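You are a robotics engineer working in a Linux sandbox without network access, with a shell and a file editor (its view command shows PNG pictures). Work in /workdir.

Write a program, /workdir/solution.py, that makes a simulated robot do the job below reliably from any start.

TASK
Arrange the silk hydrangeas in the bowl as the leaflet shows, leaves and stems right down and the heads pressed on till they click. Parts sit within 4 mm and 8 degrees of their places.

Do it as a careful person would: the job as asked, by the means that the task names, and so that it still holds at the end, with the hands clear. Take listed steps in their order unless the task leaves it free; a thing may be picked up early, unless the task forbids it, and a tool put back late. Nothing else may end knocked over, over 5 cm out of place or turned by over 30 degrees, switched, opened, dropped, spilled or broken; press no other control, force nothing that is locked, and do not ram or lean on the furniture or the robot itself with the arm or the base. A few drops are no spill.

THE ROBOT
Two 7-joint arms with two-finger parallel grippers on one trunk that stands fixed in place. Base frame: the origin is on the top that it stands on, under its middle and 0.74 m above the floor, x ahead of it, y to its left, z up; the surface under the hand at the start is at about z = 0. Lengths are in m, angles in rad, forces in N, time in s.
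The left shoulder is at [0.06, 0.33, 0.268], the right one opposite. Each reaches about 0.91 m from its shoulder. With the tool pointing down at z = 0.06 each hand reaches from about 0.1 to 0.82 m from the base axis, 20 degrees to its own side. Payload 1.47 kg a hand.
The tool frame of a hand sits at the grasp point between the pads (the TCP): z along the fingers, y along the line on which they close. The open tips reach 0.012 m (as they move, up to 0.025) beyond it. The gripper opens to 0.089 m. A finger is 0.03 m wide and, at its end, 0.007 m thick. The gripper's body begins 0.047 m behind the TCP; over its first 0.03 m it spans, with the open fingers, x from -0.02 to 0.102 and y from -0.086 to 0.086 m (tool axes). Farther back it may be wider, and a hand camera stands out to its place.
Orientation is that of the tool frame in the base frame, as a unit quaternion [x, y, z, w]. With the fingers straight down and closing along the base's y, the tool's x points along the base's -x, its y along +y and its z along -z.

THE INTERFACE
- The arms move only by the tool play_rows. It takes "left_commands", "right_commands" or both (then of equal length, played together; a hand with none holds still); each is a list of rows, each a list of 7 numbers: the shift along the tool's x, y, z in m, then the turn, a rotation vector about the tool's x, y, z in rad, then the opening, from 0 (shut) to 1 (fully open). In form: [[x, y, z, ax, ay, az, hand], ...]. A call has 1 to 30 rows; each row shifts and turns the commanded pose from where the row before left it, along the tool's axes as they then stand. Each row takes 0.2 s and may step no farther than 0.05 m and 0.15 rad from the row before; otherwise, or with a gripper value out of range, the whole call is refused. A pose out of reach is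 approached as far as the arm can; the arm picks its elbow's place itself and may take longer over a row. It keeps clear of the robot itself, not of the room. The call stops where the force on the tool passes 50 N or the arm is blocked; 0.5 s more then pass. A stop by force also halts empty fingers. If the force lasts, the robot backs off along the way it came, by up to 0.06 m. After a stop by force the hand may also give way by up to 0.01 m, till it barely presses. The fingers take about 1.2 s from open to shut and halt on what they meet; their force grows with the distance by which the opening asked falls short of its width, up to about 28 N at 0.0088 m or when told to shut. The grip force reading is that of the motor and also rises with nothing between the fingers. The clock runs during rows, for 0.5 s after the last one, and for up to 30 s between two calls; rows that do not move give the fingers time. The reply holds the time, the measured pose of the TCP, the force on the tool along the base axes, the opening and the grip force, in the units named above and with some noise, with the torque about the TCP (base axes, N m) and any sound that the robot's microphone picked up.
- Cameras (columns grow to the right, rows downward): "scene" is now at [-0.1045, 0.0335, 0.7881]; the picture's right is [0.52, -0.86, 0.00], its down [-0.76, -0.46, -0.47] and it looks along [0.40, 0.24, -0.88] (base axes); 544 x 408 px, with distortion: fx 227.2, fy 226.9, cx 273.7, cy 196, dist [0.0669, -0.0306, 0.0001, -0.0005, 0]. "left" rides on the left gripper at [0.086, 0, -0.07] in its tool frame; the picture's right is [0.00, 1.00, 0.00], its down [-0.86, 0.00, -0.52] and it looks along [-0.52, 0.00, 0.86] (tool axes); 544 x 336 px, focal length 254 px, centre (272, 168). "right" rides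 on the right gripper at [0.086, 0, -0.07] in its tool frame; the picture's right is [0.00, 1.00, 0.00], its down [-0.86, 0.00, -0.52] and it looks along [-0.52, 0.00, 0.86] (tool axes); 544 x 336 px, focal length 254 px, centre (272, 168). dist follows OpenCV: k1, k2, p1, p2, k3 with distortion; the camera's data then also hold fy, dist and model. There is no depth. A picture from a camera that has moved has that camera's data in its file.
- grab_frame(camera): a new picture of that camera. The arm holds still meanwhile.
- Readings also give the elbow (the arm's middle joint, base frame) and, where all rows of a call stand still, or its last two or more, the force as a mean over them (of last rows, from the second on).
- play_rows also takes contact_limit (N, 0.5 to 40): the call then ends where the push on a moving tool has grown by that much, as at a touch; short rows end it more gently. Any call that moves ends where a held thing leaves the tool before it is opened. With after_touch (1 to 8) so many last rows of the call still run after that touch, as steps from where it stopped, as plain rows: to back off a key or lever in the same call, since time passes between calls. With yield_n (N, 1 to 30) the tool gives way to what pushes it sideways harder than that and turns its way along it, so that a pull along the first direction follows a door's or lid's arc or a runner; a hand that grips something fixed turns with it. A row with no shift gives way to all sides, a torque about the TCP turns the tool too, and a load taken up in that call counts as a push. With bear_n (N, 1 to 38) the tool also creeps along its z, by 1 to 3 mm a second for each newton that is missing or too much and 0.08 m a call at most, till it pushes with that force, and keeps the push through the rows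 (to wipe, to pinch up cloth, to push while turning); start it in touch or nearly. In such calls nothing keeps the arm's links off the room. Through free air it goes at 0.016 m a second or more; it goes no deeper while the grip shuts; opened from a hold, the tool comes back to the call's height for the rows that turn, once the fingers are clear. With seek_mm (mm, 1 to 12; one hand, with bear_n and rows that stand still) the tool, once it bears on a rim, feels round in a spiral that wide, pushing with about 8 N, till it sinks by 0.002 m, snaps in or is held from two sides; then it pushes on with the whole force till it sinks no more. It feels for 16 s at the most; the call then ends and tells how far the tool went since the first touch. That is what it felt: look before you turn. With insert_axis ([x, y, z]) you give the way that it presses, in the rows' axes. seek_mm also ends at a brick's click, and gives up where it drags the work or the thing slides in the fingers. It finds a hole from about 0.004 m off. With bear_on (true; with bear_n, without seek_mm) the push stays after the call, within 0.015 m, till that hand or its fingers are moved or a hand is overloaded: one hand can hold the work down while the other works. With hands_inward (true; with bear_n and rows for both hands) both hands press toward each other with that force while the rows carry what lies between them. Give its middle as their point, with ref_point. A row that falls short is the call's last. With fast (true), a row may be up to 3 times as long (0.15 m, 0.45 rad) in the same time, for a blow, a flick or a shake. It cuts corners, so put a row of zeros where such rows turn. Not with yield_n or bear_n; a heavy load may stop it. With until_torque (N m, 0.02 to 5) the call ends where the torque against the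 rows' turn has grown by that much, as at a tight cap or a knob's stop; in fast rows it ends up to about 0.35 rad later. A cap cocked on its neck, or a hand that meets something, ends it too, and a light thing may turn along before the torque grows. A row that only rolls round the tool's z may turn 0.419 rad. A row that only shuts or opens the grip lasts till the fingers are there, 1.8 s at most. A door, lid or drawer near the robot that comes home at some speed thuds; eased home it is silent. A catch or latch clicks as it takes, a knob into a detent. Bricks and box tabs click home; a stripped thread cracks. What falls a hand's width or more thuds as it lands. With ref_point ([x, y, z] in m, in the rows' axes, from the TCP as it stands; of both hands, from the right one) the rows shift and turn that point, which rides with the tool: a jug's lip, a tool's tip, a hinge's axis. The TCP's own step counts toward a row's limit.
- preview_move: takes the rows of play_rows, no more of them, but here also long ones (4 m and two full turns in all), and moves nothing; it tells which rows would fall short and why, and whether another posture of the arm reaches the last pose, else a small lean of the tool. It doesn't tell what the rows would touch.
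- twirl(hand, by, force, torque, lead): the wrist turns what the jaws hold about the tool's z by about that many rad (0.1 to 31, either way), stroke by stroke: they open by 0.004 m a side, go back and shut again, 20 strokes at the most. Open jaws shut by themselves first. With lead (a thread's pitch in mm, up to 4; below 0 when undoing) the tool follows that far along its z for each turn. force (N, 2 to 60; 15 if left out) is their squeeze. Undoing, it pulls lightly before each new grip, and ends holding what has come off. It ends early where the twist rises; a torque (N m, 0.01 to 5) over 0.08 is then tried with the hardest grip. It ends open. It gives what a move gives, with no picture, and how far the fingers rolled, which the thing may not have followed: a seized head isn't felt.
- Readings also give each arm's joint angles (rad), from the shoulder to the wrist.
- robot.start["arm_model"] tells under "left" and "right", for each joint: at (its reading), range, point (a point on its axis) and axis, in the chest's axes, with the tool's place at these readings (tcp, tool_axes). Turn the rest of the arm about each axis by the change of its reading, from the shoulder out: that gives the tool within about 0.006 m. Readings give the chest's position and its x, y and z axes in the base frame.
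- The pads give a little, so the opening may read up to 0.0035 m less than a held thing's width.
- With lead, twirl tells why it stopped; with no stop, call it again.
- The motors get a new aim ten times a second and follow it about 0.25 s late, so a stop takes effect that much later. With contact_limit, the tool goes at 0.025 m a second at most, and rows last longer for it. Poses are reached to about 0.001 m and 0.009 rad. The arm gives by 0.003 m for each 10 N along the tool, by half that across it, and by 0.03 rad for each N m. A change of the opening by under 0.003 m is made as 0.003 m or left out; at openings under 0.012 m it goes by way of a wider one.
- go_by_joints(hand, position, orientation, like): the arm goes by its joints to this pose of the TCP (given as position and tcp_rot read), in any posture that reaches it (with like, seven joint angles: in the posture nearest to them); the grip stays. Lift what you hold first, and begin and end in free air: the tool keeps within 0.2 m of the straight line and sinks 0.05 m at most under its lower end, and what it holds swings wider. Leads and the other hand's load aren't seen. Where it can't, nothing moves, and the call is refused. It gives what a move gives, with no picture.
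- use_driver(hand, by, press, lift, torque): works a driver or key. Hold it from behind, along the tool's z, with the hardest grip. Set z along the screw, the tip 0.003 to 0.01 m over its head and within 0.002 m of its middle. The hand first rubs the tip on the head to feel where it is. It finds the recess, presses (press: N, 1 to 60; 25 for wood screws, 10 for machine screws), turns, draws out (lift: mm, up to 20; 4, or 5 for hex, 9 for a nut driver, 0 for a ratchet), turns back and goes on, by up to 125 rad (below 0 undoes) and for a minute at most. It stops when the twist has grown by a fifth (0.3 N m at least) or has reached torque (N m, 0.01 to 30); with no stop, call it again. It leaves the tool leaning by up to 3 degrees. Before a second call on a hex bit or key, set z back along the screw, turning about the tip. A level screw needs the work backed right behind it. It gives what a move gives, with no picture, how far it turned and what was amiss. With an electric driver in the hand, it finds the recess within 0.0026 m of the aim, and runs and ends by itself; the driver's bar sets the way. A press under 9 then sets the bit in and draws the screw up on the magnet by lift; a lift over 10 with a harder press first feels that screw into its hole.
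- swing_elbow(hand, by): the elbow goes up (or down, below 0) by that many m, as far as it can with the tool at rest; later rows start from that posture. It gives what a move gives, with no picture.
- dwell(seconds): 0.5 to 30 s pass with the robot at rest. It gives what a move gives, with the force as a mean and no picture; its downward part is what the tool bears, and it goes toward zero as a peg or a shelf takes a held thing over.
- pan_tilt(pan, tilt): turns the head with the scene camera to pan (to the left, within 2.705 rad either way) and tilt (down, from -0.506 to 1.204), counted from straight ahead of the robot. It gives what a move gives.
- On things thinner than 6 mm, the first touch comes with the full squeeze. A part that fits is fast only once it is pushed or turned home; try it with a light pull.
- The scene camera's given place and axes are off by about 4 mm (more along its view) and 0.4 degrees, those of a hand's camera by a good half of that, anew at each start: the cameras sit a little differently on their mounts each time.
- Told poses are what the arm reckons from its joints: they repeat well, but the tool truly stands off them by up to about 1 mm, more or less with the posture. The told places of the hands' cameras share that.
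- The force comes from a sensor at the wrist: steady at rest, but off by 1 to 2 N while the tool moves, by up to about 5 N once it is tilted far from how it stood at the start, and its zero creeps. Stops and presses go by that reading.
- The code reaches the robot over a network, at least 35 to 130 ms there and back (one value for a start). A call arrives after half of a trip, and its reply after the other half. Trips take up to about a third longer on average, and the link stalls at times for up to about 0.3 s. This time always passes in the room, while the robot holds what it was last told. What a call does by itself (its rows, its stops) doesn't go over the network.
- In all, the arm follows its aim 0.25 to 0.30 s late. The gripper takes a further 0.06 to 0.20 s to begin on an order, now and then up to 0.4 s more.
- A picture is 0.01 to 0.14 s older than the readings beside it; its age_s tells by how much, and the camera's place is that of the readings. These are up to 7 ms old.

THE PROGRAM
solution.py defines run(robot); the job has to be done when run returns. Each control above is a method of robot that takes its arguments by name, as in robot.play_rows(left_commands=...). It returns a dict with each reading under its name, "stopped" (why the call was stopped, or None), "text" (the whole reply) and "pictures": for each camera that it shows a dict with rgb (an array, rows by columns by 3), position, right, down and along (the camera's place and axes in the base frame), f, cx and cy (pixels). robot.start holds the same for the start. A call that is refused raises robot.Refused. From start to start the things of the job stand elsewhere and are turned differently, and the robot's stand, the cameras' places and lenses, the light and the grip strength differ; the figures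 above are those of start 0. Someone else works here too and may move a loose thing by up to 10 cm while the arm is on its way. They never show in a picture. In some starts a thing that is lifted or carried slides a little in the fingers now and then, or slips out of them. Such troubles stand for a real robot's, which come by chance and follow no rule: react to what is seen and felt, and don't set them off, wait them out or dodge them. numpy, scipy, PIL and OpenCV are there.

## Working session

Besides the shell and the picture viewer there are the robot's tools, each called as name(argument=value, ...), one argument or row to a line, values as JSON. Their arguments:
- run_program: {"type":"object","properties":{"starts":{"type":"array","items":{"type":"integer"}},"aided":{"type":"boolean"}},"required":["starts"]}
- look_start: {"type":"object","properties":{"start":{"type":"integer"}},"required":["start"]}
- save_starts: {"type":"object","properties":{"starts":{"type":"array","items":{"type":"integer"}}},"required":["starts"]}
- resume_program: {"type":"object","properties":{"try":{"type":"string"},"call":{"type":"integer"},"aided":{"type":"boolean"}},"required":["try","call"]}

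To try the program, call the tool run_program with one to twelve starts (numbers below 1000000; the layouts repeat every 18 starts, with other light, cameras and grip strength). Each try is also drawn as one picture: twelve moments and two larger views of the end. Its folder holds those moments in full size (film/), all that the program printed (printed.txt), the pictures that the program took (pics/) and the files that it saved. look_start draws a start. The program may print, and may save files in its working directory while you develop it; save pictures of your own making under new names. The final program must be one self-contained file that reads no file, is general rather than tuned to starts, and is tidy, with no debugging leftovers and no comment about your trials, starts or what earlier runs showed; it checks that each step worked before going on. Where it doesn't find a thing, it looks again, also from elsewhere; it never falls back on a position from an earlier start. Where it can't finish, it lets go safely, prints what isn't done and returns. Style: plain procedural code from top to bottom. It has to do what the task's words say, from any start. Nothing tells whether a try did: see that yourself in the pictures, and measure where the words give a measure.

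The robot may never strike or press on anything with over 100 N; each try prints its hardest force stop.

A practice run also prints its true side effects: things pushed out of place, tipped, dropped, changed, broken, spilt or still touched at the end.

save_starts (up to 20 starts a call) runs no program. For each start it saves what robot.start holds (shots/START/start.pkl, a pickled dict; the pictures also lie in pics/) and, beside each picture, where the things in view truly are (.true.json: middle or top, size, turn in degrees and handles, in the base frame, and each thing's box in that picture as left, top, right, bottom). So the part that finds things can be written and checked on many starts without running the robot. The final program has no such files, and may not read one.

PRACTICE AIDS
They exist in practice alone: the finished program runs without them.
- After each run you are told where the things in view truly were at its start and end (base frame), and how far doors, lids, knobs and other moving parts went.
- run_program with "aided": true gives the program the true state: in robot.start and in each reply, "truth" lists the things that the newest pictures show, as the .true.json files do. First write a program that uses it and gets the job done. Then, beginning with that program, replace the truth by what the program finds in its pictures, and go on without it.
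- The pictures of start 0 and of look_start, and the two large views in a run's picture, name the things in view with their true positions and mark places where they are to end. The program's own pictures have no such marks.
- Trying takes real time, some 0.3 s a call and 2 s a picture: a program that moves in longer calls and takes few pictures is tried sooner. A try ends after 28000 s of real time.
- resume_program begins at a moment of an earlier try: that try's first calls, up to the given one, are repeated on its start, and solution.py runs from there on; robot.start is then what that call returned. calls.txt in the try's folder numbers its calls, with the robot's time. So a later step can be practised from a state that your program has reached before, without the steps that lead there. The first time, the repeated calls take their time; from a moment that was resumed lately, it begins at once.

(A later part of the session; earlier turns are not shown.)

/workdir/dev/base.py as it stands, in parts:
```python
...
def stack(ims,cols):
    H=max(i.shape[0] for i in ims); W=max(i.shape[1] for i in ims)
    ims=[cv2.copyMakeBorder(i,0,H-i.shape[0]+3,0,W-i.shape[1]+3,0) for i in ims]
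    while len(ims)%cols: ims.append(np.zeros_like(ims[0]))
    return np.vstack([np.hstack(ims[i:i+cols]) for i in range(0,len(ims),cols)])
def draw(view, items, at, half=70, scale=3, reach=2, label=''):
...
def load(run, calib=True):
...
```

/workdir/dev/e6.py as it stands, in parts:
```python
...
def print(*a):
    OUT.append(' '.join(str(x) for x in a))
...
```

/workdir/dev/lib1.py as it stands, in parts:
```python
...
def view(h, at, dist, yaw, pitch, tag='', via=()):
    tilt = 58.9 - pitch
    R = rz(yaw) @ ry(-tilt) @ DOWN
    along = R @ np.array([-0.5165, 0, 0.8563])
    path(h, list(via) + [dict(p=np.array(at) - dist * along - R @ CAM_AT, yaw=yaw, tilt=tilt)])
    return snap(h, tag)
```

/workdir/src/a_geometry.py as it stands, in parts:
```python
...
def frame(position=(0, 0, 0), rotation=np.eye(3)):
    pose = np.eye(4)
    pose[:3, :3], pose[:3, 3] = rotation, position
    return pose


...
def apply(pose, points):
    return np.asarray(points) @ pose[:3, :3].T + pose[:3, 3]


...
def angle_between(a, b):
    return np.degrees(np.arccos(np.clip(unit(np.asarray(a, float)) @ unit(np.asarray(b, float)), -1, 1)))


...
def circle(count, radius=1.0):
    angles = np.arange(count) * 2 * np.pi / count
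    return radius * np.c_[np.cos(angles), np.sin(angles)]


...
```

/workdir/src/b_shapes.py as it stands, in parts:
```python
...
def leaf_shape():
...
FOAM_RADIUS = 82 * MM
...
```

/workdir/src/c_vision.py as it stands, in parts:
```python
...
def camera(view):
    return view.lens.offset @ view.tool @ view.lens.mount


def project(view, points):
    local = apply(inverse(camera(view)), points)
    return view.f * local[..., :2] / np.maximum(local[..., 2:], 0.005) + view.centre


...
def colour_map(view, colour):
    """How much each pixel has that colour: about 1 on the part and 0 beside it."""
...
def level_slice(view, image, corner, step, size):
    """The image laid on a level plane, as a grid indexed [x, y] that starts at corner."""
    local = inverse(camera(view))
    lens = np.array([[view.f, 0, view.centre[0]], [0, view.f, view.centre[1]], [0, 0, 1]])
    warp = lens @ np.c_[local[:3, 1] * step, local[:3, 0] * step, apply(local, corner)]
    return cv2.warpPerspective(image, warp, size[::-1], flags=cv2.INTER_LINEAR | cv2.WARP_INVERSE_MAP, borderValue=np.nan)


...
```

```bash
cd /workdir; cat >> src/b_shapes.py <<'EOF'


def tip_reach(opening):
    """How far the fingertips reach beyond the TCP."""
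    return np.interp(opening / MM, (0, 11, 27, 53, 89), (24, 24.8, 24.9, 22, 12)) * MM


def hand_boxes(opening):
    """Boxes (low and high corner, tool axes) that cover a hand; the first eight are its fingers."""
    inner, tip = opening / 2 / MM, tip_reach(opening) / MM
    finger = np.array([[(-15, inner, tip - 37), (15, inner + 7, tip)],
                       [(-13, inner, tip - 42), (13, inner + 13, tip - 9)],
                       [(-14, inner + 4, -47), (14, inner + 26, tip - 40)],
                       [(-8, inner + 13, -85), (8, min(inner + 51, 86), tip - 53)]])
    rest = [[(-28, -52, -150), (32, 52, -47)], [(-56, -17, -120), (40, 17, -80)], [(72, -15, -97), (110, 15, -63)],
            [(35, -6, -125), (80, 6, -85)], [(-45, -45, -270), (45, 45, -120)]]
    return np.concatenate([finger, np.sort(finger * (1, -1, 1), 1), rest]) * MM


def corners(box):
    return np.array(np.meshgrid(*box.T)).reshape(3, -1).T
EOF
cat > src/d_search.py <<'EOF'


def masked_map(view, colour, bowl, hands):
    """The colour map with the foam taken out and nan where one of these hands (pose, boxes) hides the view."""
    likeness = colour_map(view, colour)
    if colour == 'green':
        foam = cv2.convexHull(project(view, apply(bowl, np.c_[circle(24, FOAM_RADIUS), np.zeros(24)])).astype(np.int32))
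        likeness -= 0.5 * cv2.fillConvexPoly(np.zeros_like(likeness), foam, 1)
    likeness = np.clip((likeness - 0.3) / 0.3, 0, 1)
    for pose, boxes in hands + [(view.lens.offset @ view.tool, hand_boxes(view.opening)[:8])]:
        for box in boxes:
            cv2.fillConvexPoly(likeness, cv2.convexHull(project(view, apply(pose, corners(box))).astype(np.int32)), np.nan)
    return likeness


def carve(views, colour, bowl, centre):
    """A grid of voxels round centre, each with the share of the views that show that colour there."""
    corner, step, size = np.r_[np.subtract(centre[:2], 0.22), 0.0], 2.5 * MM, (176, 176)
    maps = [masked_map(view, colour, bowl, []) for view in views]
    layers = []
    for z in np.arange(0, bowl[2, 3] + 0.1, step):
        slices = np.array([level_slice(view, image, corner + (0, 0, z), step, size) for view, image in zip(views, maps)])
        layers.append(np.nansum(slices, 0) / np.maximum(np.isfinite(slices).sum(0), 2.5))
    return Record(share=np.stack(layers, -1).astype(np.float32), corner=corner, step=step)


def filled(volume, points):
    cells = np.rint((points - volume.corner) / volume.step).astype(np.int32)
    inside = np.clip(cells, 0, np.array(volume.share.shape) - 1)
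    return volume.share[inside[..., 0], inside[..., 1], inside[..., 2]] * (cells == inside).all(-1)


def best_poses(volume, shape, seeds, random):
    """Poses that put the shape's core inside the filled voxels: many guesses, the best ones polished."""
    middle = shape.core[len(shape.core) // 3]

    def score(rotations, places):
        return filled(volume, (shape.core - middle) @ rotations.swapaxes(-1, -2) + places[..., None, :]).mean(-1)

    turns = Rotation.from_rotvec(random.normal(0, 0.12, (3000, 3))) * Rotation.from_euler('z', random.uniform(0, 7, (3000, 1)))
    rotations = np.vstack([turns.as_matrix(), Rotation.from_quat(random.normal(size=(6000, 4))).as_matrix()])
    places = random.choice(seeds, len(rotations))
    scores = score(rotations, places)
    for count, spread in zip((250, 200, 150, 100, 80, 60, 50, 40), np.geomspace(1, 0.15, 8)):
        keep = np.argsort(-scores)[:count]
        nudges = random.normal(0, spread, (count, 24, 6)) * (np.arange(24) > 0)[:, None]
        rotations = Rotation.from_rotvec(0.2 * nudges[..., 3:].reshape(-1, 3)).as_matrix().reshape(count, 24, 3, 3) @ rotations[keep, None]
        places = places[keep, None] + 5 * MM * nudges[..., :3]
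        scores = score(rotations, places)
        best = (np.arange(count), np.argmax(scores, 1))
        rotations, places, scores = rotations[best], places[best], scores[best]
    poses = []
    for index in np.argsort(-scores):
        pose = frame(places[index], rotations[index]) @ frame(-middle)
        if scores[index] > 0.5 and all(abs(apply(pose, shape.core) - apply(other, shape.core)).max() > 12 * MM for other in poses):
            poses.append(pose)
    return poses[:4]


def find_parts(views, volume, shape, count):
    """Up to count parts of this shape that the views agree on."""
    random, found, failures = np.random.default_rng(0), [], 0
    while len(found) < count and failures < 3:
        cells = np.argwhere(volume.share > 0.7)
        seeds = volume.corner + cells * volume.step
        poses = best_poses(volume, shape, seeds, random) if len(seeds) else []
        if not poses:
            break
        pose, support = max((fit(shape, pose, views, (10, 10, 10, 15, 15, 15)) for pose in poses), key=lambda result: result[1])
        if support > 0.35:
            found.append(Record(shape=shape, pose=pose, support=support))
        else:
            pose, failures = poses[0], failures + 1
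        taken = cKDTree(apply(pose, shape.core)).query(seeds, distance_upper_bound=10 * MM)[0] < 1
        volume.share[tuple(cells[taken].T)] = 0
    return found
EOF
cat > dev/t8.py <<'EOF'
exec(open('dev/base.py').read())
ims=[]; D=[]; leaf=leaf_shape()
for run in ['007_start%d'%s for s in (22,23,24,25,26,27,28,29,30,31,33)]:
    L,lens,bowl,q=load(run); LL=[l for l in L if l['tag']=='loose']
    for k in range(0,len(LL),4):
        V=[l['view'] for l in LL[k:k+4]]; c=apply(camera(V[0]),(0,0,0.2))
        t=time.time(); vol=carve(V,'green',bowl,c); t1=time.time(); F=find_parts(V,vol,leaf,6)
        T=[t for t in LL[k]['truth'] if t['name']=='hydrangea leaf']
        print(run,'%.1f %.1f'%(t1-t,time.time()-t1),end=' ')
        for f in F:
            m=apply(f.pose,(0.045,0,0.0225)); t=min(T,key=lambda t:np.linalg.norm(m-t['centre']))
            print('| %.2f %.0fmm %.0f/%d'%(f.support,np.linalg.norm(m-t['centre'])*1000,angle_between(f.pose[:3,2],(0,0,1)),t['tilt']),end=' ')
        print()
        f=min(F,key=lambda f:np.linalg.norm(apply(f.pose,(0.045,0,0.0225))-c)); D.append((V,f.pose,min(T,key=lambda t:np.linalg.norm(c-t['centre']))))
        if run[-2:] in ('25','26','30'): ims+=[draw(v,[(leaf,f.pose) for f in F],c,78,3) for v in V]
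pickle.dump(D,open('dev/loose.pkl','wb'))
cv2.imwrite('dev/v.png',stack(ims,4))
EOF
python3 dev/t8.py
```

```text
007_start22 0.1 0.5 | 0.68 3mm 17/16 
007_start23 0.1 0.6 | 0.69 4mm 9/8 | 0.37 6mm 7/4 
007_start24 0.1 1.0 | 0.72 3mm 26/25 | 0.40 5mm 22/16 | 0.71 4mm 26/25 | 0.63 5mm 27/25 | 0.60 5mm 26/25 
007_start24 0.1 1.0 | 0.70 3mm 18/16 | 0.64 3mm 27/25 | 0.37 7mm 22/16 | 0.45 4mm 9/4 | 0.40 6mm 29/25 
007_start25 0.1 0.5 | 0.51 4mm 177/179 
007_start26 0.1 0.7 | 0.65 4mm 10/8 | 0.45 6mm 7/4 | 0.57 5mm 10/8 | 0.37 7mm 10/8 | 0.49 6mm 12/8 | 0.57 5mm 11/8 
007_start26 0.1 0.3 Traceback (most recent call last):
  File "/workdir/dev/t8.py", line 14, in <module>
    f=min(F,key=lambda f:np.linalg.norm(apply(f.pose,(0.045,0,0.0225))-c)); D.append((V,f.pose,min(T,key=lambda t:np.linalg.norm(c-t['centre']))))
ValueError: min() iterable argument is empty
```

View /workdir/dev/v.png

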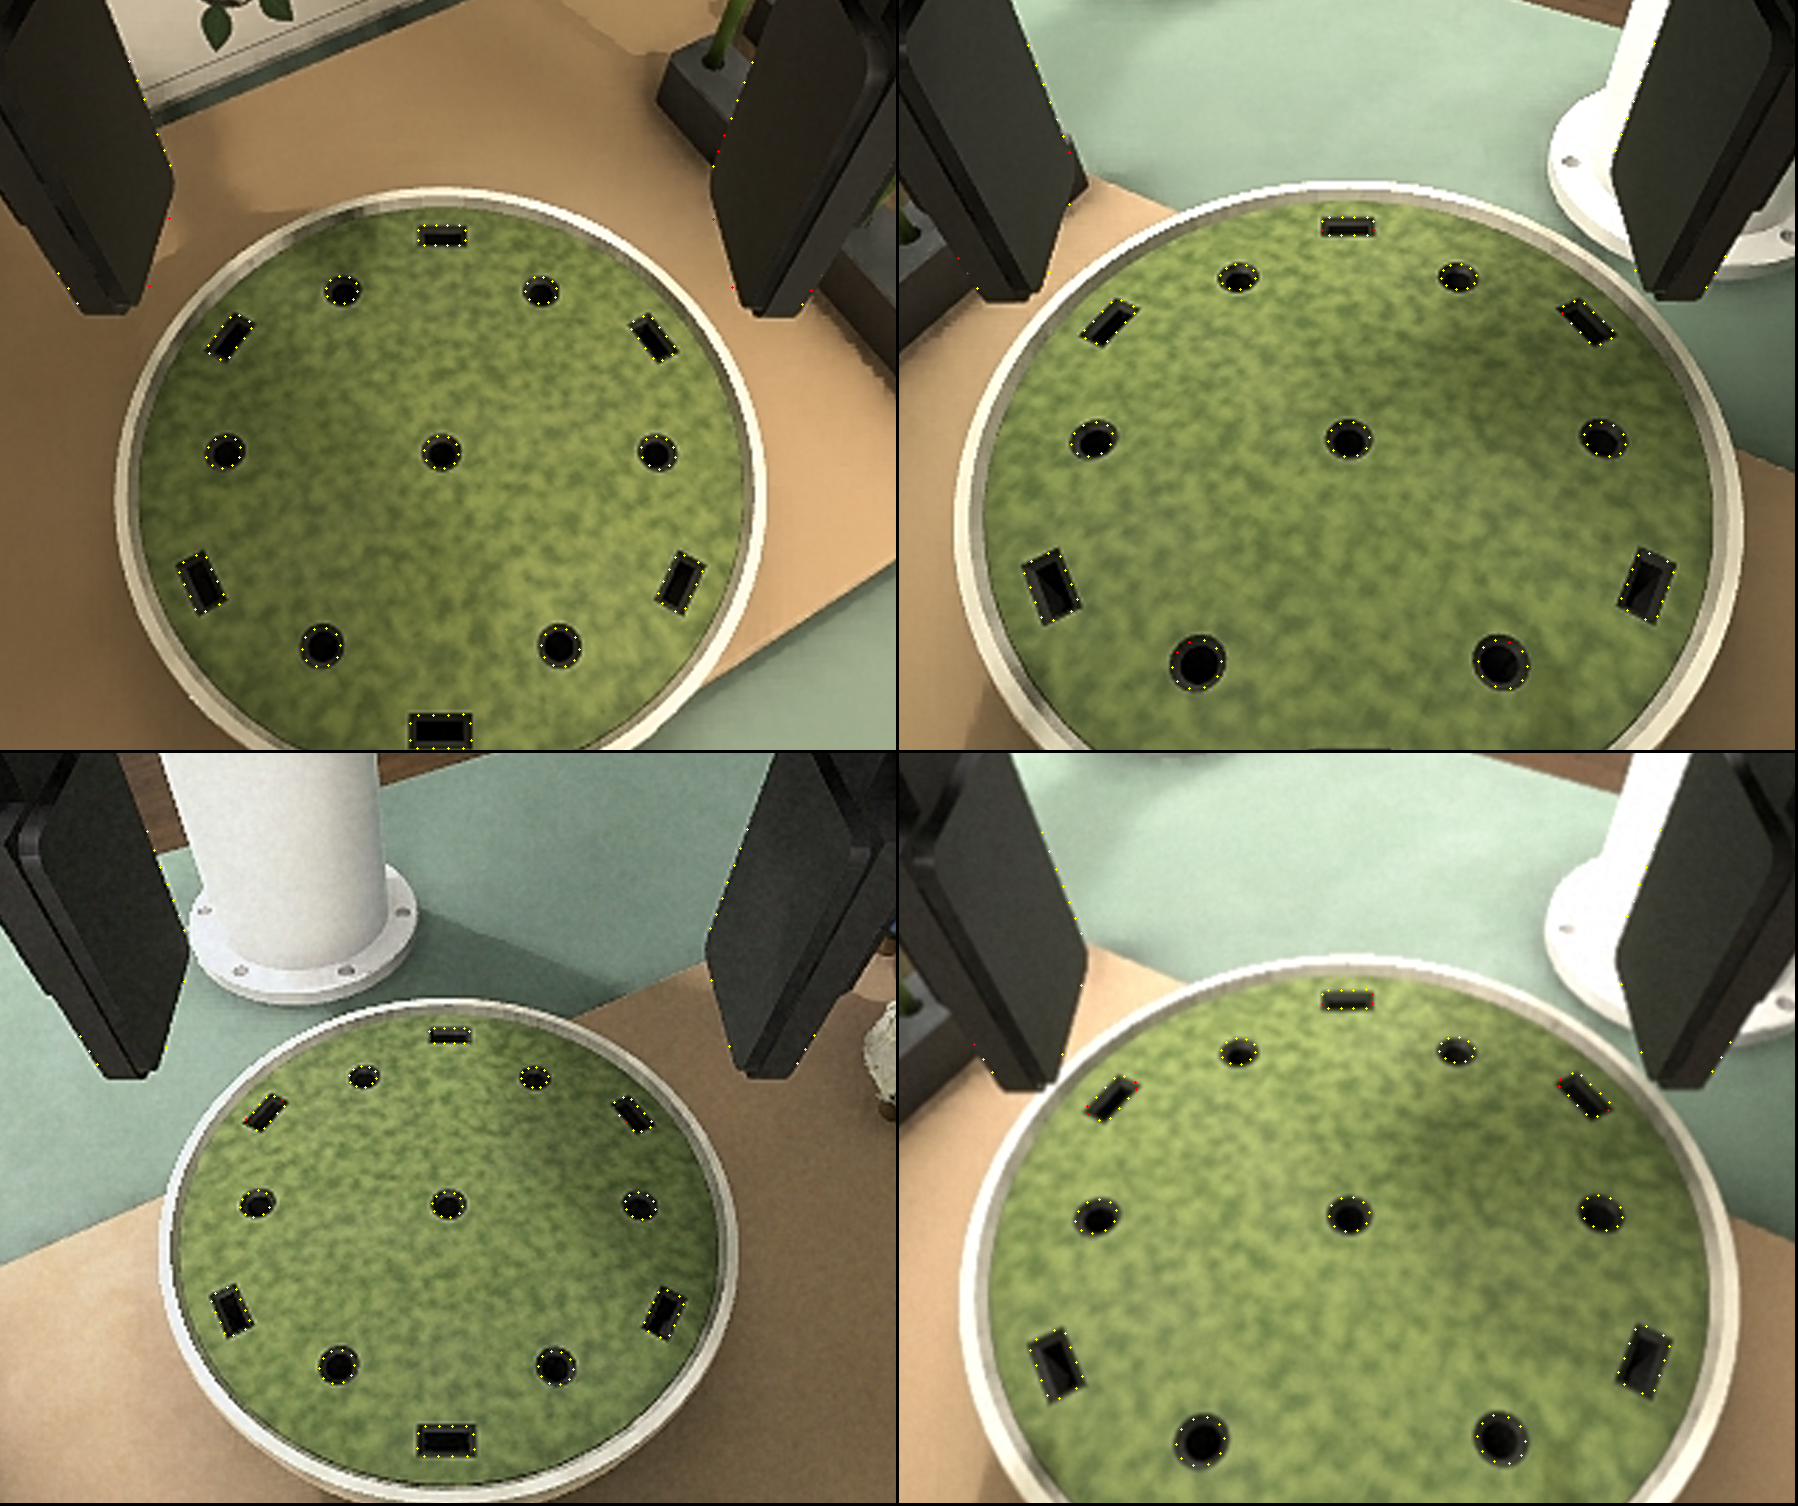

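```bash
cd /workdir; ls src dev runs; wc -l src/*
```

```text
dev:
base.py
c004.pkl
calib0.py
e1.py
e2.py
e3.py
e4.py
e5.py
e6.py
kin0.py
lib0.py
lib1.py
m_left_0.png
m_left_1.png
m_right_0.png
m_right_1.png
m_scene_0.png
m_scene_1.png
mont.py
mv.py
ortho.py
ps.txt
t1.py
t2.py
t3.py
t4.py
t5.py
t6.py
t7.py
t8.py
v.png
v2.png

runs:
002_start1
003_start1
004_start0
005_start1
006_start14
006_start16
006_start2
006_start3
007_start18
007_start22
007_start23
007_start24
007_start25
007_start26
007_start27
007_start28
007_start29
007_start30
007_start31
007_start33
008_start1
008_start2
008_start3

src:
a_geometry.py
b_shapes.py
c_vision.py
d_search.py
   68 src/a_geometry.py
  103 src/b_shapes.py
  177 src/c_vision.py
   76 src/d_search.py
  424 total
```

```bash
cd /workdir; cat src/a_geometry.py src/b_shapes.py
```

```text
from types import SimpleNamespace as Record

import cv2
import numpy as np
from scipy.optimize import least_squares
from scipy.spatial import cKDTree
from scipy.spatial.transform import Rotation

MM = 0.001
cv2.setNumThreads(1)


# ---------------------------------------------------------------- poses (4 x 4 matrices)

def frame(position=(0, 0, 0), rotation=np.eye(3)):
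    pose = np.eye(4)
    pose[:3, :3], pose[:3, 3] = rotation, position
    return pose


def shift(x=0.0, y=0.0, z=0.0):
    return frame((x, y, z))


def turn(axis, degrees):
    return frame(rotation=Rotation.from_euler(axis, degrees, degrees=True).as_matrix())


def twist(step):
    return frame(step[:3], Rotation.from_rotvec(step[3:]).as_matrix())


def untwist(pose):
    return np.r_[pose[:3, 3], Rotation.from_matrix(pose[:3, :3]).as_rotvec()]


def inverse(pose):
    return frame(-pose[:3, :3].T @ pose[:3, 3], pose[:3, :3].T)


def apply(pose, points):
    return np.asarray(points) @ pose[:3, :3].T + pose[:3, 3]


def unit(vectors):
    return vectors / (np.linalg.norm(vectors, axis=-1, keepdims=True) + 1e-12)


def angle_between(a, b):
    return np.degrees(np.arccos(np.clip(unit(np.asarray(a, float)) @ unit(np.asarray(b, float)), -1, 1)))


def gap(a, b):
    """Distance (m) and angle (degrees) between two poses."""
    step = untwist(inverse(a) @ b)
    return np.linalg.norm(step[:3]), np.degrees(np.linalg.norm(step[3:]))


def heading(vector):
    return np.degrees(np.arctan2(vector[1], vector[0]))


def circle(count, radius=1.0):
    angles = np.arange(count) * 2 * np.pi / count
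    return radius * np.c_[np.cos(angles), np.sin(angles)]


DOWN = turn('y', 180)


# ---------------------------------------------------------------- shapes of the parts
# A part's frame has its origin at the end that goes in first and z up along its stalk;
# a leaf's blade points along x. The bowl's origin is the middle of the foam's top.

def skin(rings):
    """Edge samples of a surface lofted through rings of points: each a point and the normals either side."""
    ahead = np.roll(rings, -1, axis=1)
    normals = unit(np.cross(ahead[1:] - rings[:-1], rings[1:] - ahead[:-1]))
    lengthwise = np.stack([(rings[1:] + rings[:-1]) / 2, normals, np.roll(normals, 1, axis=1)], 2)
    crosswise = np.stack([(rings + ahead)[1:-1] / 2, normals[1:], normals[:-1]], 2)
    return np.concatenate([lengthwise.reshape(-1, 3, 3), crosswise.reshape(-1, 3, 3)])


def lathe(profile, section):
    """Skin of a solid whose section is scaled along a profile of (scale, height in mm) pairs."""
    profile = np.array(profile, float)
    steps = [np.linspace(a, b, int(abs(b[1] - a[1]) / 3) + 1, endpoint=False) for a, b in zip(profile, profile[1:])]
    return skin(np.array([np.c_[scale * section, np.full(len(section), z)]
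                          for scale, z in np.vstack(steps + [profile[-1]])]) * MM)


def rectangle(half_x, half_y):
    side = np.array([(1, -1), (1, -0.5), (1, 0), (1, 0.5), (1, 1), (0, 1)])
    return np.vstack([side, -side]) * (half_x, half_y)


def moved(pose, edges):
    return np.concatenate([apply(pose, edges[:, :1]), edges[:, 1:] @ pose[:3, :3].T], 1)


def blade_points(along, across):
    """Points of the blade; along runs 0..1 from base to tip, across -1..1 from edge to edge."""
    half_width = LEAF[2] * np.sin(np.pi * along ** LEAF[3]) ** LEAF[4]
    height = LEAF[5] + LEAF[6] * along + LEAF[7] * along ** 2 + LEAF[8] * abs(across) * half_width
    return np.stack(np.broadcast_arrays(LEAF[0] + LEAF[1] * along, across * half_width, height), -1) * MM


def leaf_shape():
    rings = blade_points(np.linspace(0, 0.999, 27)[:, None], np.array([-1.0, 0, 1, 0]))
    rings[:, 1, 2] -= 0.2 * MM
    rings[:, 3, 2] += 0.2 * MM
    peg = lathe([(0, 0), (1, 0), (1, LEAF[9]), (0, LEAF[9])], rectangle(LEAF[10], LEAF[11]))
    stalk = moved(shift(z=(LEAF[9] - LEAF[12]) * MM) @ turn('y', 90), lathe([(1, 3), (1, 14)], rectangle(1.5, 1.5)))
    blade = blade_points(np.linspace(0.1, 0.9, 7)[:, None], np.array([-0.8, 0, 0.8])).reshape(-1, 3)
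    core = np.array([(0, 0, z) for z in range(4, 44, 4)] + [(6, 0, 42), (12, 0, 42)]) * MM
    return Record(kind='leaf', colour='green', edges=np.vstack([skin(rings), peg, stalk]), core=np.vstack([blade, core]))


def stem_shape(length):
    profile = [(0, 0), (2.5, 0), (3.4, 2), (3.4, length - 15), (6, length - 15), (6, length - 12),
               (2.6, length - 12), (2.6, length - 1), (0, length)]
    core = np.array([(0, 0, z) for z in range(3, length, 4)]) * MM
    return Record(kind='stem', colour='green', edges=lathe(profile, circle(10)), core=core, length=length * MM)


def bowl_edges():
    def outline(section):
        return lathe([(0, -0.05), (1, 0), (0, 0.05)], section)

    holes = [moved(pose, outline(circle(10, HOLE[0]))) for pose in STEM_HOLES]
    holes += [moved(pose, outline(rectangle(HOLE[1], HOLE[2]))) for pose in LEAF_SLOTS]
    return np.vstack(holes) * np.array([1, -1, -1])[:, None]


def finger_edges():
    """The straight edges of the fully open fingers."""
    pad = lathe([(0, -14), (1, -14), (1, FING[0]), (0, FING[0])], rectangle(FING[1], FING[2]))
    pad = pad[(pad[:, 0, 2] > -10 * MM) & (np.hypot(abs(pad[:, 0, 0]) - FING[1] * MM, pad[:, 0, 2] - FING[0] * MM) > 3 * MM)]
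    pad = pad[(pad[:, 0, 0] < 14 * MM) | (pad[:, 0, 2] > 0)]
    return np.vstack([moved(shift(y=side * FING[3] * MM), pad) for side in (-1, 1)])


LEAF = np.array([15, 77, 27, 0.72, 0.85, 43.5, 16, -26, 0.05, 45, 2, 5.5, 1.5])
HOLE = np.array([5, 3.8, 7.3])
FOAM_RADIUS = 82 * MM
LEAF_SLOTS = [turn('z', angle) @ shift(x=71.7 * MM) for angle in range(30, 360, 60)]
STEM_HOLES = [np.eye(4)] + [turn('z', angle) @ shift(x=60 * MM) for angle in range(0, 360, 60)]
FING = np.array([12, 15, 3.5, 47.9])
BOWL = Record(colour='green', edges=bowl_edges())
FINGERS = Record(colour='dark', edges=finger_edges())


def tip_reach(opening):
    """How far the fingertips reach beyond the TCP."""
    return np.interp(opening / MM, (0, 11, 27, 53, 89), (24, 24.8, 24.9, 22, 12)) * MM


def hand_boxes(opening):
    """Boxes (low and high corner, tool axes) that cover a hand; the first eight are its fingers."""
    inner, tip = opening / 2 / MM, tip_reach(opening) / MM
    finger = np.array([[(-15, inner, tip - 37), (15, inner + 7, tip)],
                       [(-13, inner, tip - 42), (13, inner + 13, tip - 9)],
                       [(-14, inner + 4, -47), (14, inner + 26, tip - 40)],
                       [(-8, inner + 13, -85), (8, min(inner + 51, 86), tip - 53)]])
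    rest = [[(-28, -52, -150), (32, 52, -47)], [(-56, -17, -120), (40, 17, -80)], [(72, -15, -97), (110, 15, -63)],
            [(35, -6, -125), (80, 6, -85)], [(-45, -45, -270), (45, 45, -120)]]
    return np.concatenate([finger, np.sort(finger * (1, -1, 1), 1), rest]) * MM


def corners(box):
    return np.array(np.meshgrid(*box.T)).reshape(3, -1).T
```

```bash
cd /workdir; cat src/c_vision.py src/d_search.py
```

```text
# ---------------------------------------------------------------- vision

FOAM_CHROMA = np.array([-0.11, -0.52])
MOUNT = frame((0.0858, 0, -0.07)) @ turn('y', -31.12) @ turn('z', 90)


def make_view(reply, hand, lens):
    """A hand camera's picture with the pose of its tool; lens holds what is learnt about that camera."""
    picture = reply['pictures'][hand]
    axes = np.array([picture['right'], picture['down'], picture['along']]).T
    return Record(rgb=picture['rgb'], f=picture['f'], centre=np.array([picture['cx'], picture['cy']]), lens=lens,
                  tool=frame(reply[hand + '_position'], axes @ MOUNT[:3, :3].T), opening=reply[hand + '_opening'])


def camera(view):
    return view.lens.offset @ view.tool @ view.lens.mount


def project(view, points):
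    local = apply(inverse(camera(view)), points)
    return view.f * local[..., :2] / np.maximum(local[..., 2:], 0.005) + view.centre


def sample(image, pixels):
    """The image's values at these pixel positions; nan outside it."""
    grid = pixels.astype(np.float32).reshape(-1, pixels.shape[-2], 2)
    values = cv2.remap(image, grid, None, cv2.INTER_LINEAR, borderValue=(np.nan,) * 4)
    return values.reshape(pixels.shape[:-1] + image.shape[2:])


def chroma(view):
    """Log ratios red/green and blue/green, and the brightness."""
    red, green, blue = cv2.split(cv2.GaussianBlur(view.rgb.astype(np.float32), (0, 0), 0.6) + 4)
    cast = view.lens.cast.astype(np.float32)
    return np.log(red / green) - cast[0], np.log(blue / green) - cast[1], green


def colour_map(view, colour):
    """How much each pixel has that colour: about 1 on the part and 0 beside it."""
    red, blue, brightness = chroma(view)
    if colour == 'green':
        return np.clip(-1.5 * red - 0.85 * blue, -0.1, 1.3)
    if colour == 'dark':
        return np.clip(1.5 - brightness / 70, 0, 1)
    if colour == 'blue':
        return np.clip((blue - red) / 0.55, 0, 1)
    if colour == 'pink':
        return np.clip((red + 0.7 * blue) / 0.65, 0, 1)
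    return np.clip(1.5 - np.hypot(red - 0.02, 0.6 * (blue + 0.1)) / 0.1, 0, 1) * np.clip(brightness / 50 - 1, 0, 1)


def find_edges(view, likeness, edges, pose, reach):
    """Match a shape's outline to steps of colour up to reach pixels away.

    Returns the outline's points, their outward directions and places in the picture, and which had a match."""
    local = moved(inverse(camera(view)) @ pose, edges)
    facing = np.einsum('nkj,nj->nk', local[:, 1:], local[:, 0])
    outline = (facing[:, 0] * facing[:, 1] < 0) & (local[:, 0, 2] > 0.03)
    points, local, facing = edges[outline, 0], local[outline], abs(facing[outline])
    outward = unit((local[:, 1] * facing[:, 1:] + local[:, 2] * facing[:, :1])[:, :2])
    pixels = project(view, apply(pose, points))
    if not len(points):
        return points, outward, pixels, np.zeros(0, bool)
    offsets = np.arange(-2 * reach - 6, 2 * reach + 7) / 2
    lines = pixels[:, None] + offsets[:, None] * outward[:, None]
    windows = np.lib.stride_tricks.sliding_window_view(sample(likeness, lines), 13, axis=1)
    inside, outside = windows[..., 2:5].mean(-1), windows[..., 8:11].mean(-1)
    strength = np.nan_to_num((inside - outside) * (inside > 0.35))
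    best = np.argmax(strength * (1 - 0.4 * abs(offsets[6:-6]) / reach), 1)
    rows = np.arange(len(points))
    colours = np.nan_to_num(sample(view.rgb.astype(np.float32), lines))[rows[:, None], best[:, None] + np.arange(1, 12)]
    inner, outer = colours[:, :2].mean(1), colours[:, -2:].mean(1)
    contrast = inner - outer
    share = np.einsum('nkc,nc->nk', colours[:, 2:-2] - outer[:, None], contrast) / ((contrast ** 2).sum(1)[:, None] + 1)
    offset = offsets[best + 6] + (np.clip(share, 0, 1).sum(1) - 3.5) / 2
    found = (strength[rows, best] > 0.18) & (np.linalg.norm(contrast, axis=1) > 10)
    seen = np.isfinite(windows[:, 2 * reach, 6])
    return points[seen], outward[seen], (pixels + offset[:, None] * outward)[seen], found[seen]


def misses(view, pose, points, outward, pixels):
    return ((project(view, apply(pose, points)) - pixels) * outward).sum(1)


def fit(shape, pose, views, slack, reaches=(6, 4, 2, 2)):
    """Refine a pose until the shape's outline lies on the edges in the views.

    slack is how far the pose may plausibly be off, in its own axes (mm, degrees).
    Returns the pose and the share of the outline that has an edge under it."""
    maps = [colour_map(view, shape.colour) for view in views]
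    firmness = np.diag(1 / np.r_[np.multiply(slack[:3], MM), np.radians(slack[3:])] ** 2)
    prior, support = pose, 0.0
    for reach in reaches:
        slopes, errors, outline = [], [], 0
        for view, likeness in zip(views, maps):
            points, outward, pixels, found = find_edges(view, likeness, shape.edges, pose, reach)
            outline += len(points)
            points, outward, pixels = points[found], outward[found], pixels[found]
            to_camera = inverse(camera(view)) @ pose
            local = apply(to_camera, points)
            pull = np.c_[outward, -(outward * local[:, :2]).sum(1) / local[:, 2]] * view.f / local[:, 2:]
            pull = pull @ to_camera[:3, :3]
            slopes.append(np.c_[pull, np.cross(points, pull)])
            errors.append(misses(view, pose, points, outward, pixels))
        slopes, errors, step = np.vstack(slopes), np.concatenate(errors), np.zeros(6)
        for _ in range(5):
            weights = 0.5 / (1 + ((errors + slopes @ step) / (0.35 * reach)) ** 2) ** 2
            step = -np.linalg.solve(slopes.T * weights @ slopes + firmness,
                                    slopes.T @ (weights * errors) + firmness @ untwist(inverse(prior) @ pose))
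        pose = pose @ twist(step)
        support = np.sum(abs(errors + slopes @ step) < 1.2) / max(outline, 1)
    return pose, support


def level_slice(view, image, corner, step, size):
    """The image laid on a level plane, as a grid indexed [x, y] that starts at corner."""
    local = inverse(camera(view))
    lens = np.array([[view.f, 0, view.centre[0]], [0, view.f, view.centre[1]], [0, 0, 1]])
    warp = lens @ np.c_[local[:3, 1] * step, local[:3, 0] * step, apply(local, corner)]
    return cv2.warpPerspective(image, warp, size[::-1], flags=cv2.INTER_LINEAR | cv2.WARP_INVERSE_MAP, borderValue=np.nan)


def find_foam(views):
    """The most foam-like green disc on the table, and how well it matches."""
    step, corner = 4 * MM, np.array([0.0, -0.6, 0.0])
    disc = (np.hypot(*np.mgrid[-26:27, -26:27]) * step < FOAM_RADIUS).astype(np.float32)
    maps = [colour_map(view, 'green') for view in views]
    grain = (np.indices((200, 360)).sum(0) % 2 * 0.1).astype(np.float32)  # keeps blank areas from matching
    best = (0.0, None)
    for corner[2] in np.arange(0.04, 0.13, 0.004):
        slices = np.array([level_slice(view, image, corner, step, (200, 360)) for view, image in zip(views, maps)])
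        mean = np.nansum(slices, 0) / np.maximum(np.isfinite(slices).sum(0), 1).astype(np.float32)
        _, match, _, (column, row) = cv2.minMaxLoc(cv2.matchTemplate(mean + grain, disc, cv2.TM_CCOEFF_NORMED))
        if match > best[0]:
            best = (match, frame(corner + np.array([row + 26, column + 26, 0]) * step))
    return best[1], best[0]


def balance_colours(view, bowl):
    """Take the camera's colour cast from the foam."""
    pixels = project(view, apply(bowl, np.c_[np.vstack([circle(60, r * MM) for r in (20, 30, 40)]), np.zeros(180)]))
    view.lens.cast = view.lens.cast + [np.nanmedian(sample(plane, pixels)) for plane in chroma(view)[:2]] - FOAM_CHROMA


def turn_to_holes(views, bowl):
    """Turn the bowl's pose, by 30 degrees at most, until its holes lie on the dark spots."""
    holes = np.array([pose[:3, 3] for pose in LEAF_SLOTS + STEM_HOLES[1:]])
    poses = [bowl @ turn('z', angle) for angle in range(-30, 30)]
    points = np.array([apply(pose, holes) for pose in poses])
    green = [sample(cv2.GaussianBlur(colour_map(view, 'green'), (0, 0), 2), project(view, points)) for view in views]
    return poses[np.argmin(np.nansum(green, (0, 2)))]


def calibrate(views, bowl):
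    """Fit the bowl's pose and the cameras' mounts together, to the holes and to each hand's own fingers."""
    lenses = list({id(view.lens): view.lens for view in views}.values())
    usual = np.tile([2 * MM] * 3 + [0.004] * 3 + [0.4 * MM] * 3, len(lenses))
    sightings = [(view, shape, colour_map(view, shape.colour)) for view in views for shape in (BOWL, FINGERS)]

    def unpack(x):
        for lens, error in zip(lenses, x[4:].reshape(-1, 9)):
            lens.mount, lens.offset = MOUNT @ twist(error[:6]), frame(error[6:])
        bowl = frame(x[:3]) @ turn('z', np.degrees(x[3]))
        return [bowl if shape is BOWL else view.lens.offset @ view.tool for view, shape, _ in sightings]

    def residuals(x):
        errors = np.concatenate([misses(view, pose, *match) for (view, _, _), pose, match in zip(sightings, unpack(x), matches)])
        return np.r_[errors / (1 + (3 * errors / reach) ** 2) ** 0.35 * 0.5, x[4:] / usual]

    x = np.r_[bowl[:3, 3], np.radians(heading(bowl[:3, 0])), np.zeros(len(usual))]
    for reach in (10, 6, 3, 2):
        found = [find_edges(view, likeness, shape.edges, pose, reach) for (view, shape, likeness), pose in zip(sightings, unpack(x))]
        matches = [[column[match[3]] for column in match[:3]] for match in found]
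        x = least_squares(residuals, x, x_scale=MM, max_nfev=12).x
    return unpack(x)[0], np.sum(abs(residuals(x)) < 0.4) / (1 + sum(len(match[0]) for match in found))


def masked_map(view, colour, bowl, hands):
    """The colour map with the foam taken out and nan where one of these hands (pose, boxes) hides the view."""
    likeness = colour_map(view, colour)
    if colour == 'green':
        foam = cv2.convexHull(project(view, apply(bowl, np.c_[circle(24, FOAM_RADIUS), np.zeros(24)])).astype(np.int32))
        likeness -= 0.5 * cv2.fillConvexPoly(np.zeros_like(likeness), foam, 1)
    likeness = np.clip((likeness - 0.3) / 0.3, 0, 1)
    for pose, boxes in hands + [(view.lens.offset @ view.tool, hand_boxes(view.opening)[:8])]:
        for box in boxes:
            cv2.fillConvexPoly(likeness, cv2.convexHull(project(view, apply(pose, corners(box))).astype(np.int32)), np.nan)
    return likeness


def carve(views, colour, bowl, centre):
    """A grid of voxels round centre, each with the share of the views that show that colour there."""
    corner, step, size = np.r_[np.subtract(centre[:2], 0.22), 0.0], 2.5 * MM, (176, 176)
    maps = [masked_map(view, colour, bowl, []) for view in views]
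    layers = []
    for z in np.arange(0, bowl[2, 3] + 0.1, step):
        slices = np.array([level_slice(view, image, corner + (0, 0, z), step, size) for view, image in zip(views, maps)])
        layers.append(np.nansum(slices, 0) / np.maximum(np.isfinite(slices).sum(0), 2.5))
    return Record(share=np.stack(layers, -1).astype(np.float32), corner=corner, step=step)


def filled(volume, points):
    cells = np.rint((points - volume.corner) / volume.step).astype(np.int32)
    inside = np.clip(cells, 0, np.array(volume.share.shape) - 1)
    return volume.share[inside[..., 0], inside[..., 1], inside[..., 2]] * (cells == inside).all(-1)


def best_poses(volume, shape, seeds, random):
    """Poses that put the shape's core inside the filled voxels: many guesses, the best ones polished."""
    middle = shape.core[len(shape.core) // 3]

    def score(rotations, places):
        return filled(volume, (shape.core - middle) @ rotations.swapaxes(-1, -2) + places[..., None, :]).mean(-1)

    turns = Rotation.from_rotvec(random.normal(0, 0.12, (3000, 3))) * Rotation.from_euler('z', random.uniform(0, 7, (3000, 1)))
    rotations = np.vstack([turns.as_matrix(), Rotation.from_quat(random.normal(size=(6000, 4))).as_matrix()])
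    places = random.choice(seeds, len(rotations))
    scores = score(rotations, places)
    for count, spread in zip((250, 200, 150, 100, 80, 60, 50, 40), np.geomspace(1, 0.15, 8)):
        keep = np.argsort(-scores)[:count]
        nudges = random.normal(0, spread, (count, 24, 6)) * (np.arange(24) > 0)[:, None]
        rotations = Rotation.from_rotvec(0.2 * nudges[..., 3:].reshape(-1, 3)).as_matrix().reshape(count, 24, 3, 3) @ rotations[keep, None]
        places = places[keep, None] + 5 * MM * nudges[..., :3]
        scores = score(rotations, places)
        best = (np.arange(count), np.argmax(scores, 1))
        rotations, places, scores = rotations[best], places[best], scores[best]
    poses = []
    for index in np.argsort(-scores):
        pose = frame(places[index], rotations[index]) @ frame(-middle)
        if scores[index] > 0.5 and all(abs(apply(pose, shape.core) - apply(other, shape.core)).max() > 12 * MM for other in poses):
            poses.append(pose)
    return poses[:4]


def find_parts(views, volume, shape, count):
    """Up to count parts of this shape that the views agree on."""
    random, found, failures = np.random.default_rng(0), [], 0
    while len(found) < count and failures < 3:
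        cells = np.argwhere(volume.share > 0.7)
        seeds = volume.corner + cells * volume.step
        poses = best_poses(volume, shape, seeds, random) if len(seeds) else []
        if not poses:
            break
        pose, support = max((fit(shape, pose, views, (10, 10, 10, 15, 15, 15)) for pose in poses), key=lambda result: result[1])
        if support > 0.35:
            found.append(Record(shape=shape, pose=pose, support=support))
        else:
            pose, failures = poses[0], failures + 1
        taken = cKDTree(apply(pose, shape.core)).query(seeds, distance_upper_bound=10 * MM)[0] < 1
        volume.share[tuple(cells[taken].T)] = 0
    return found
```

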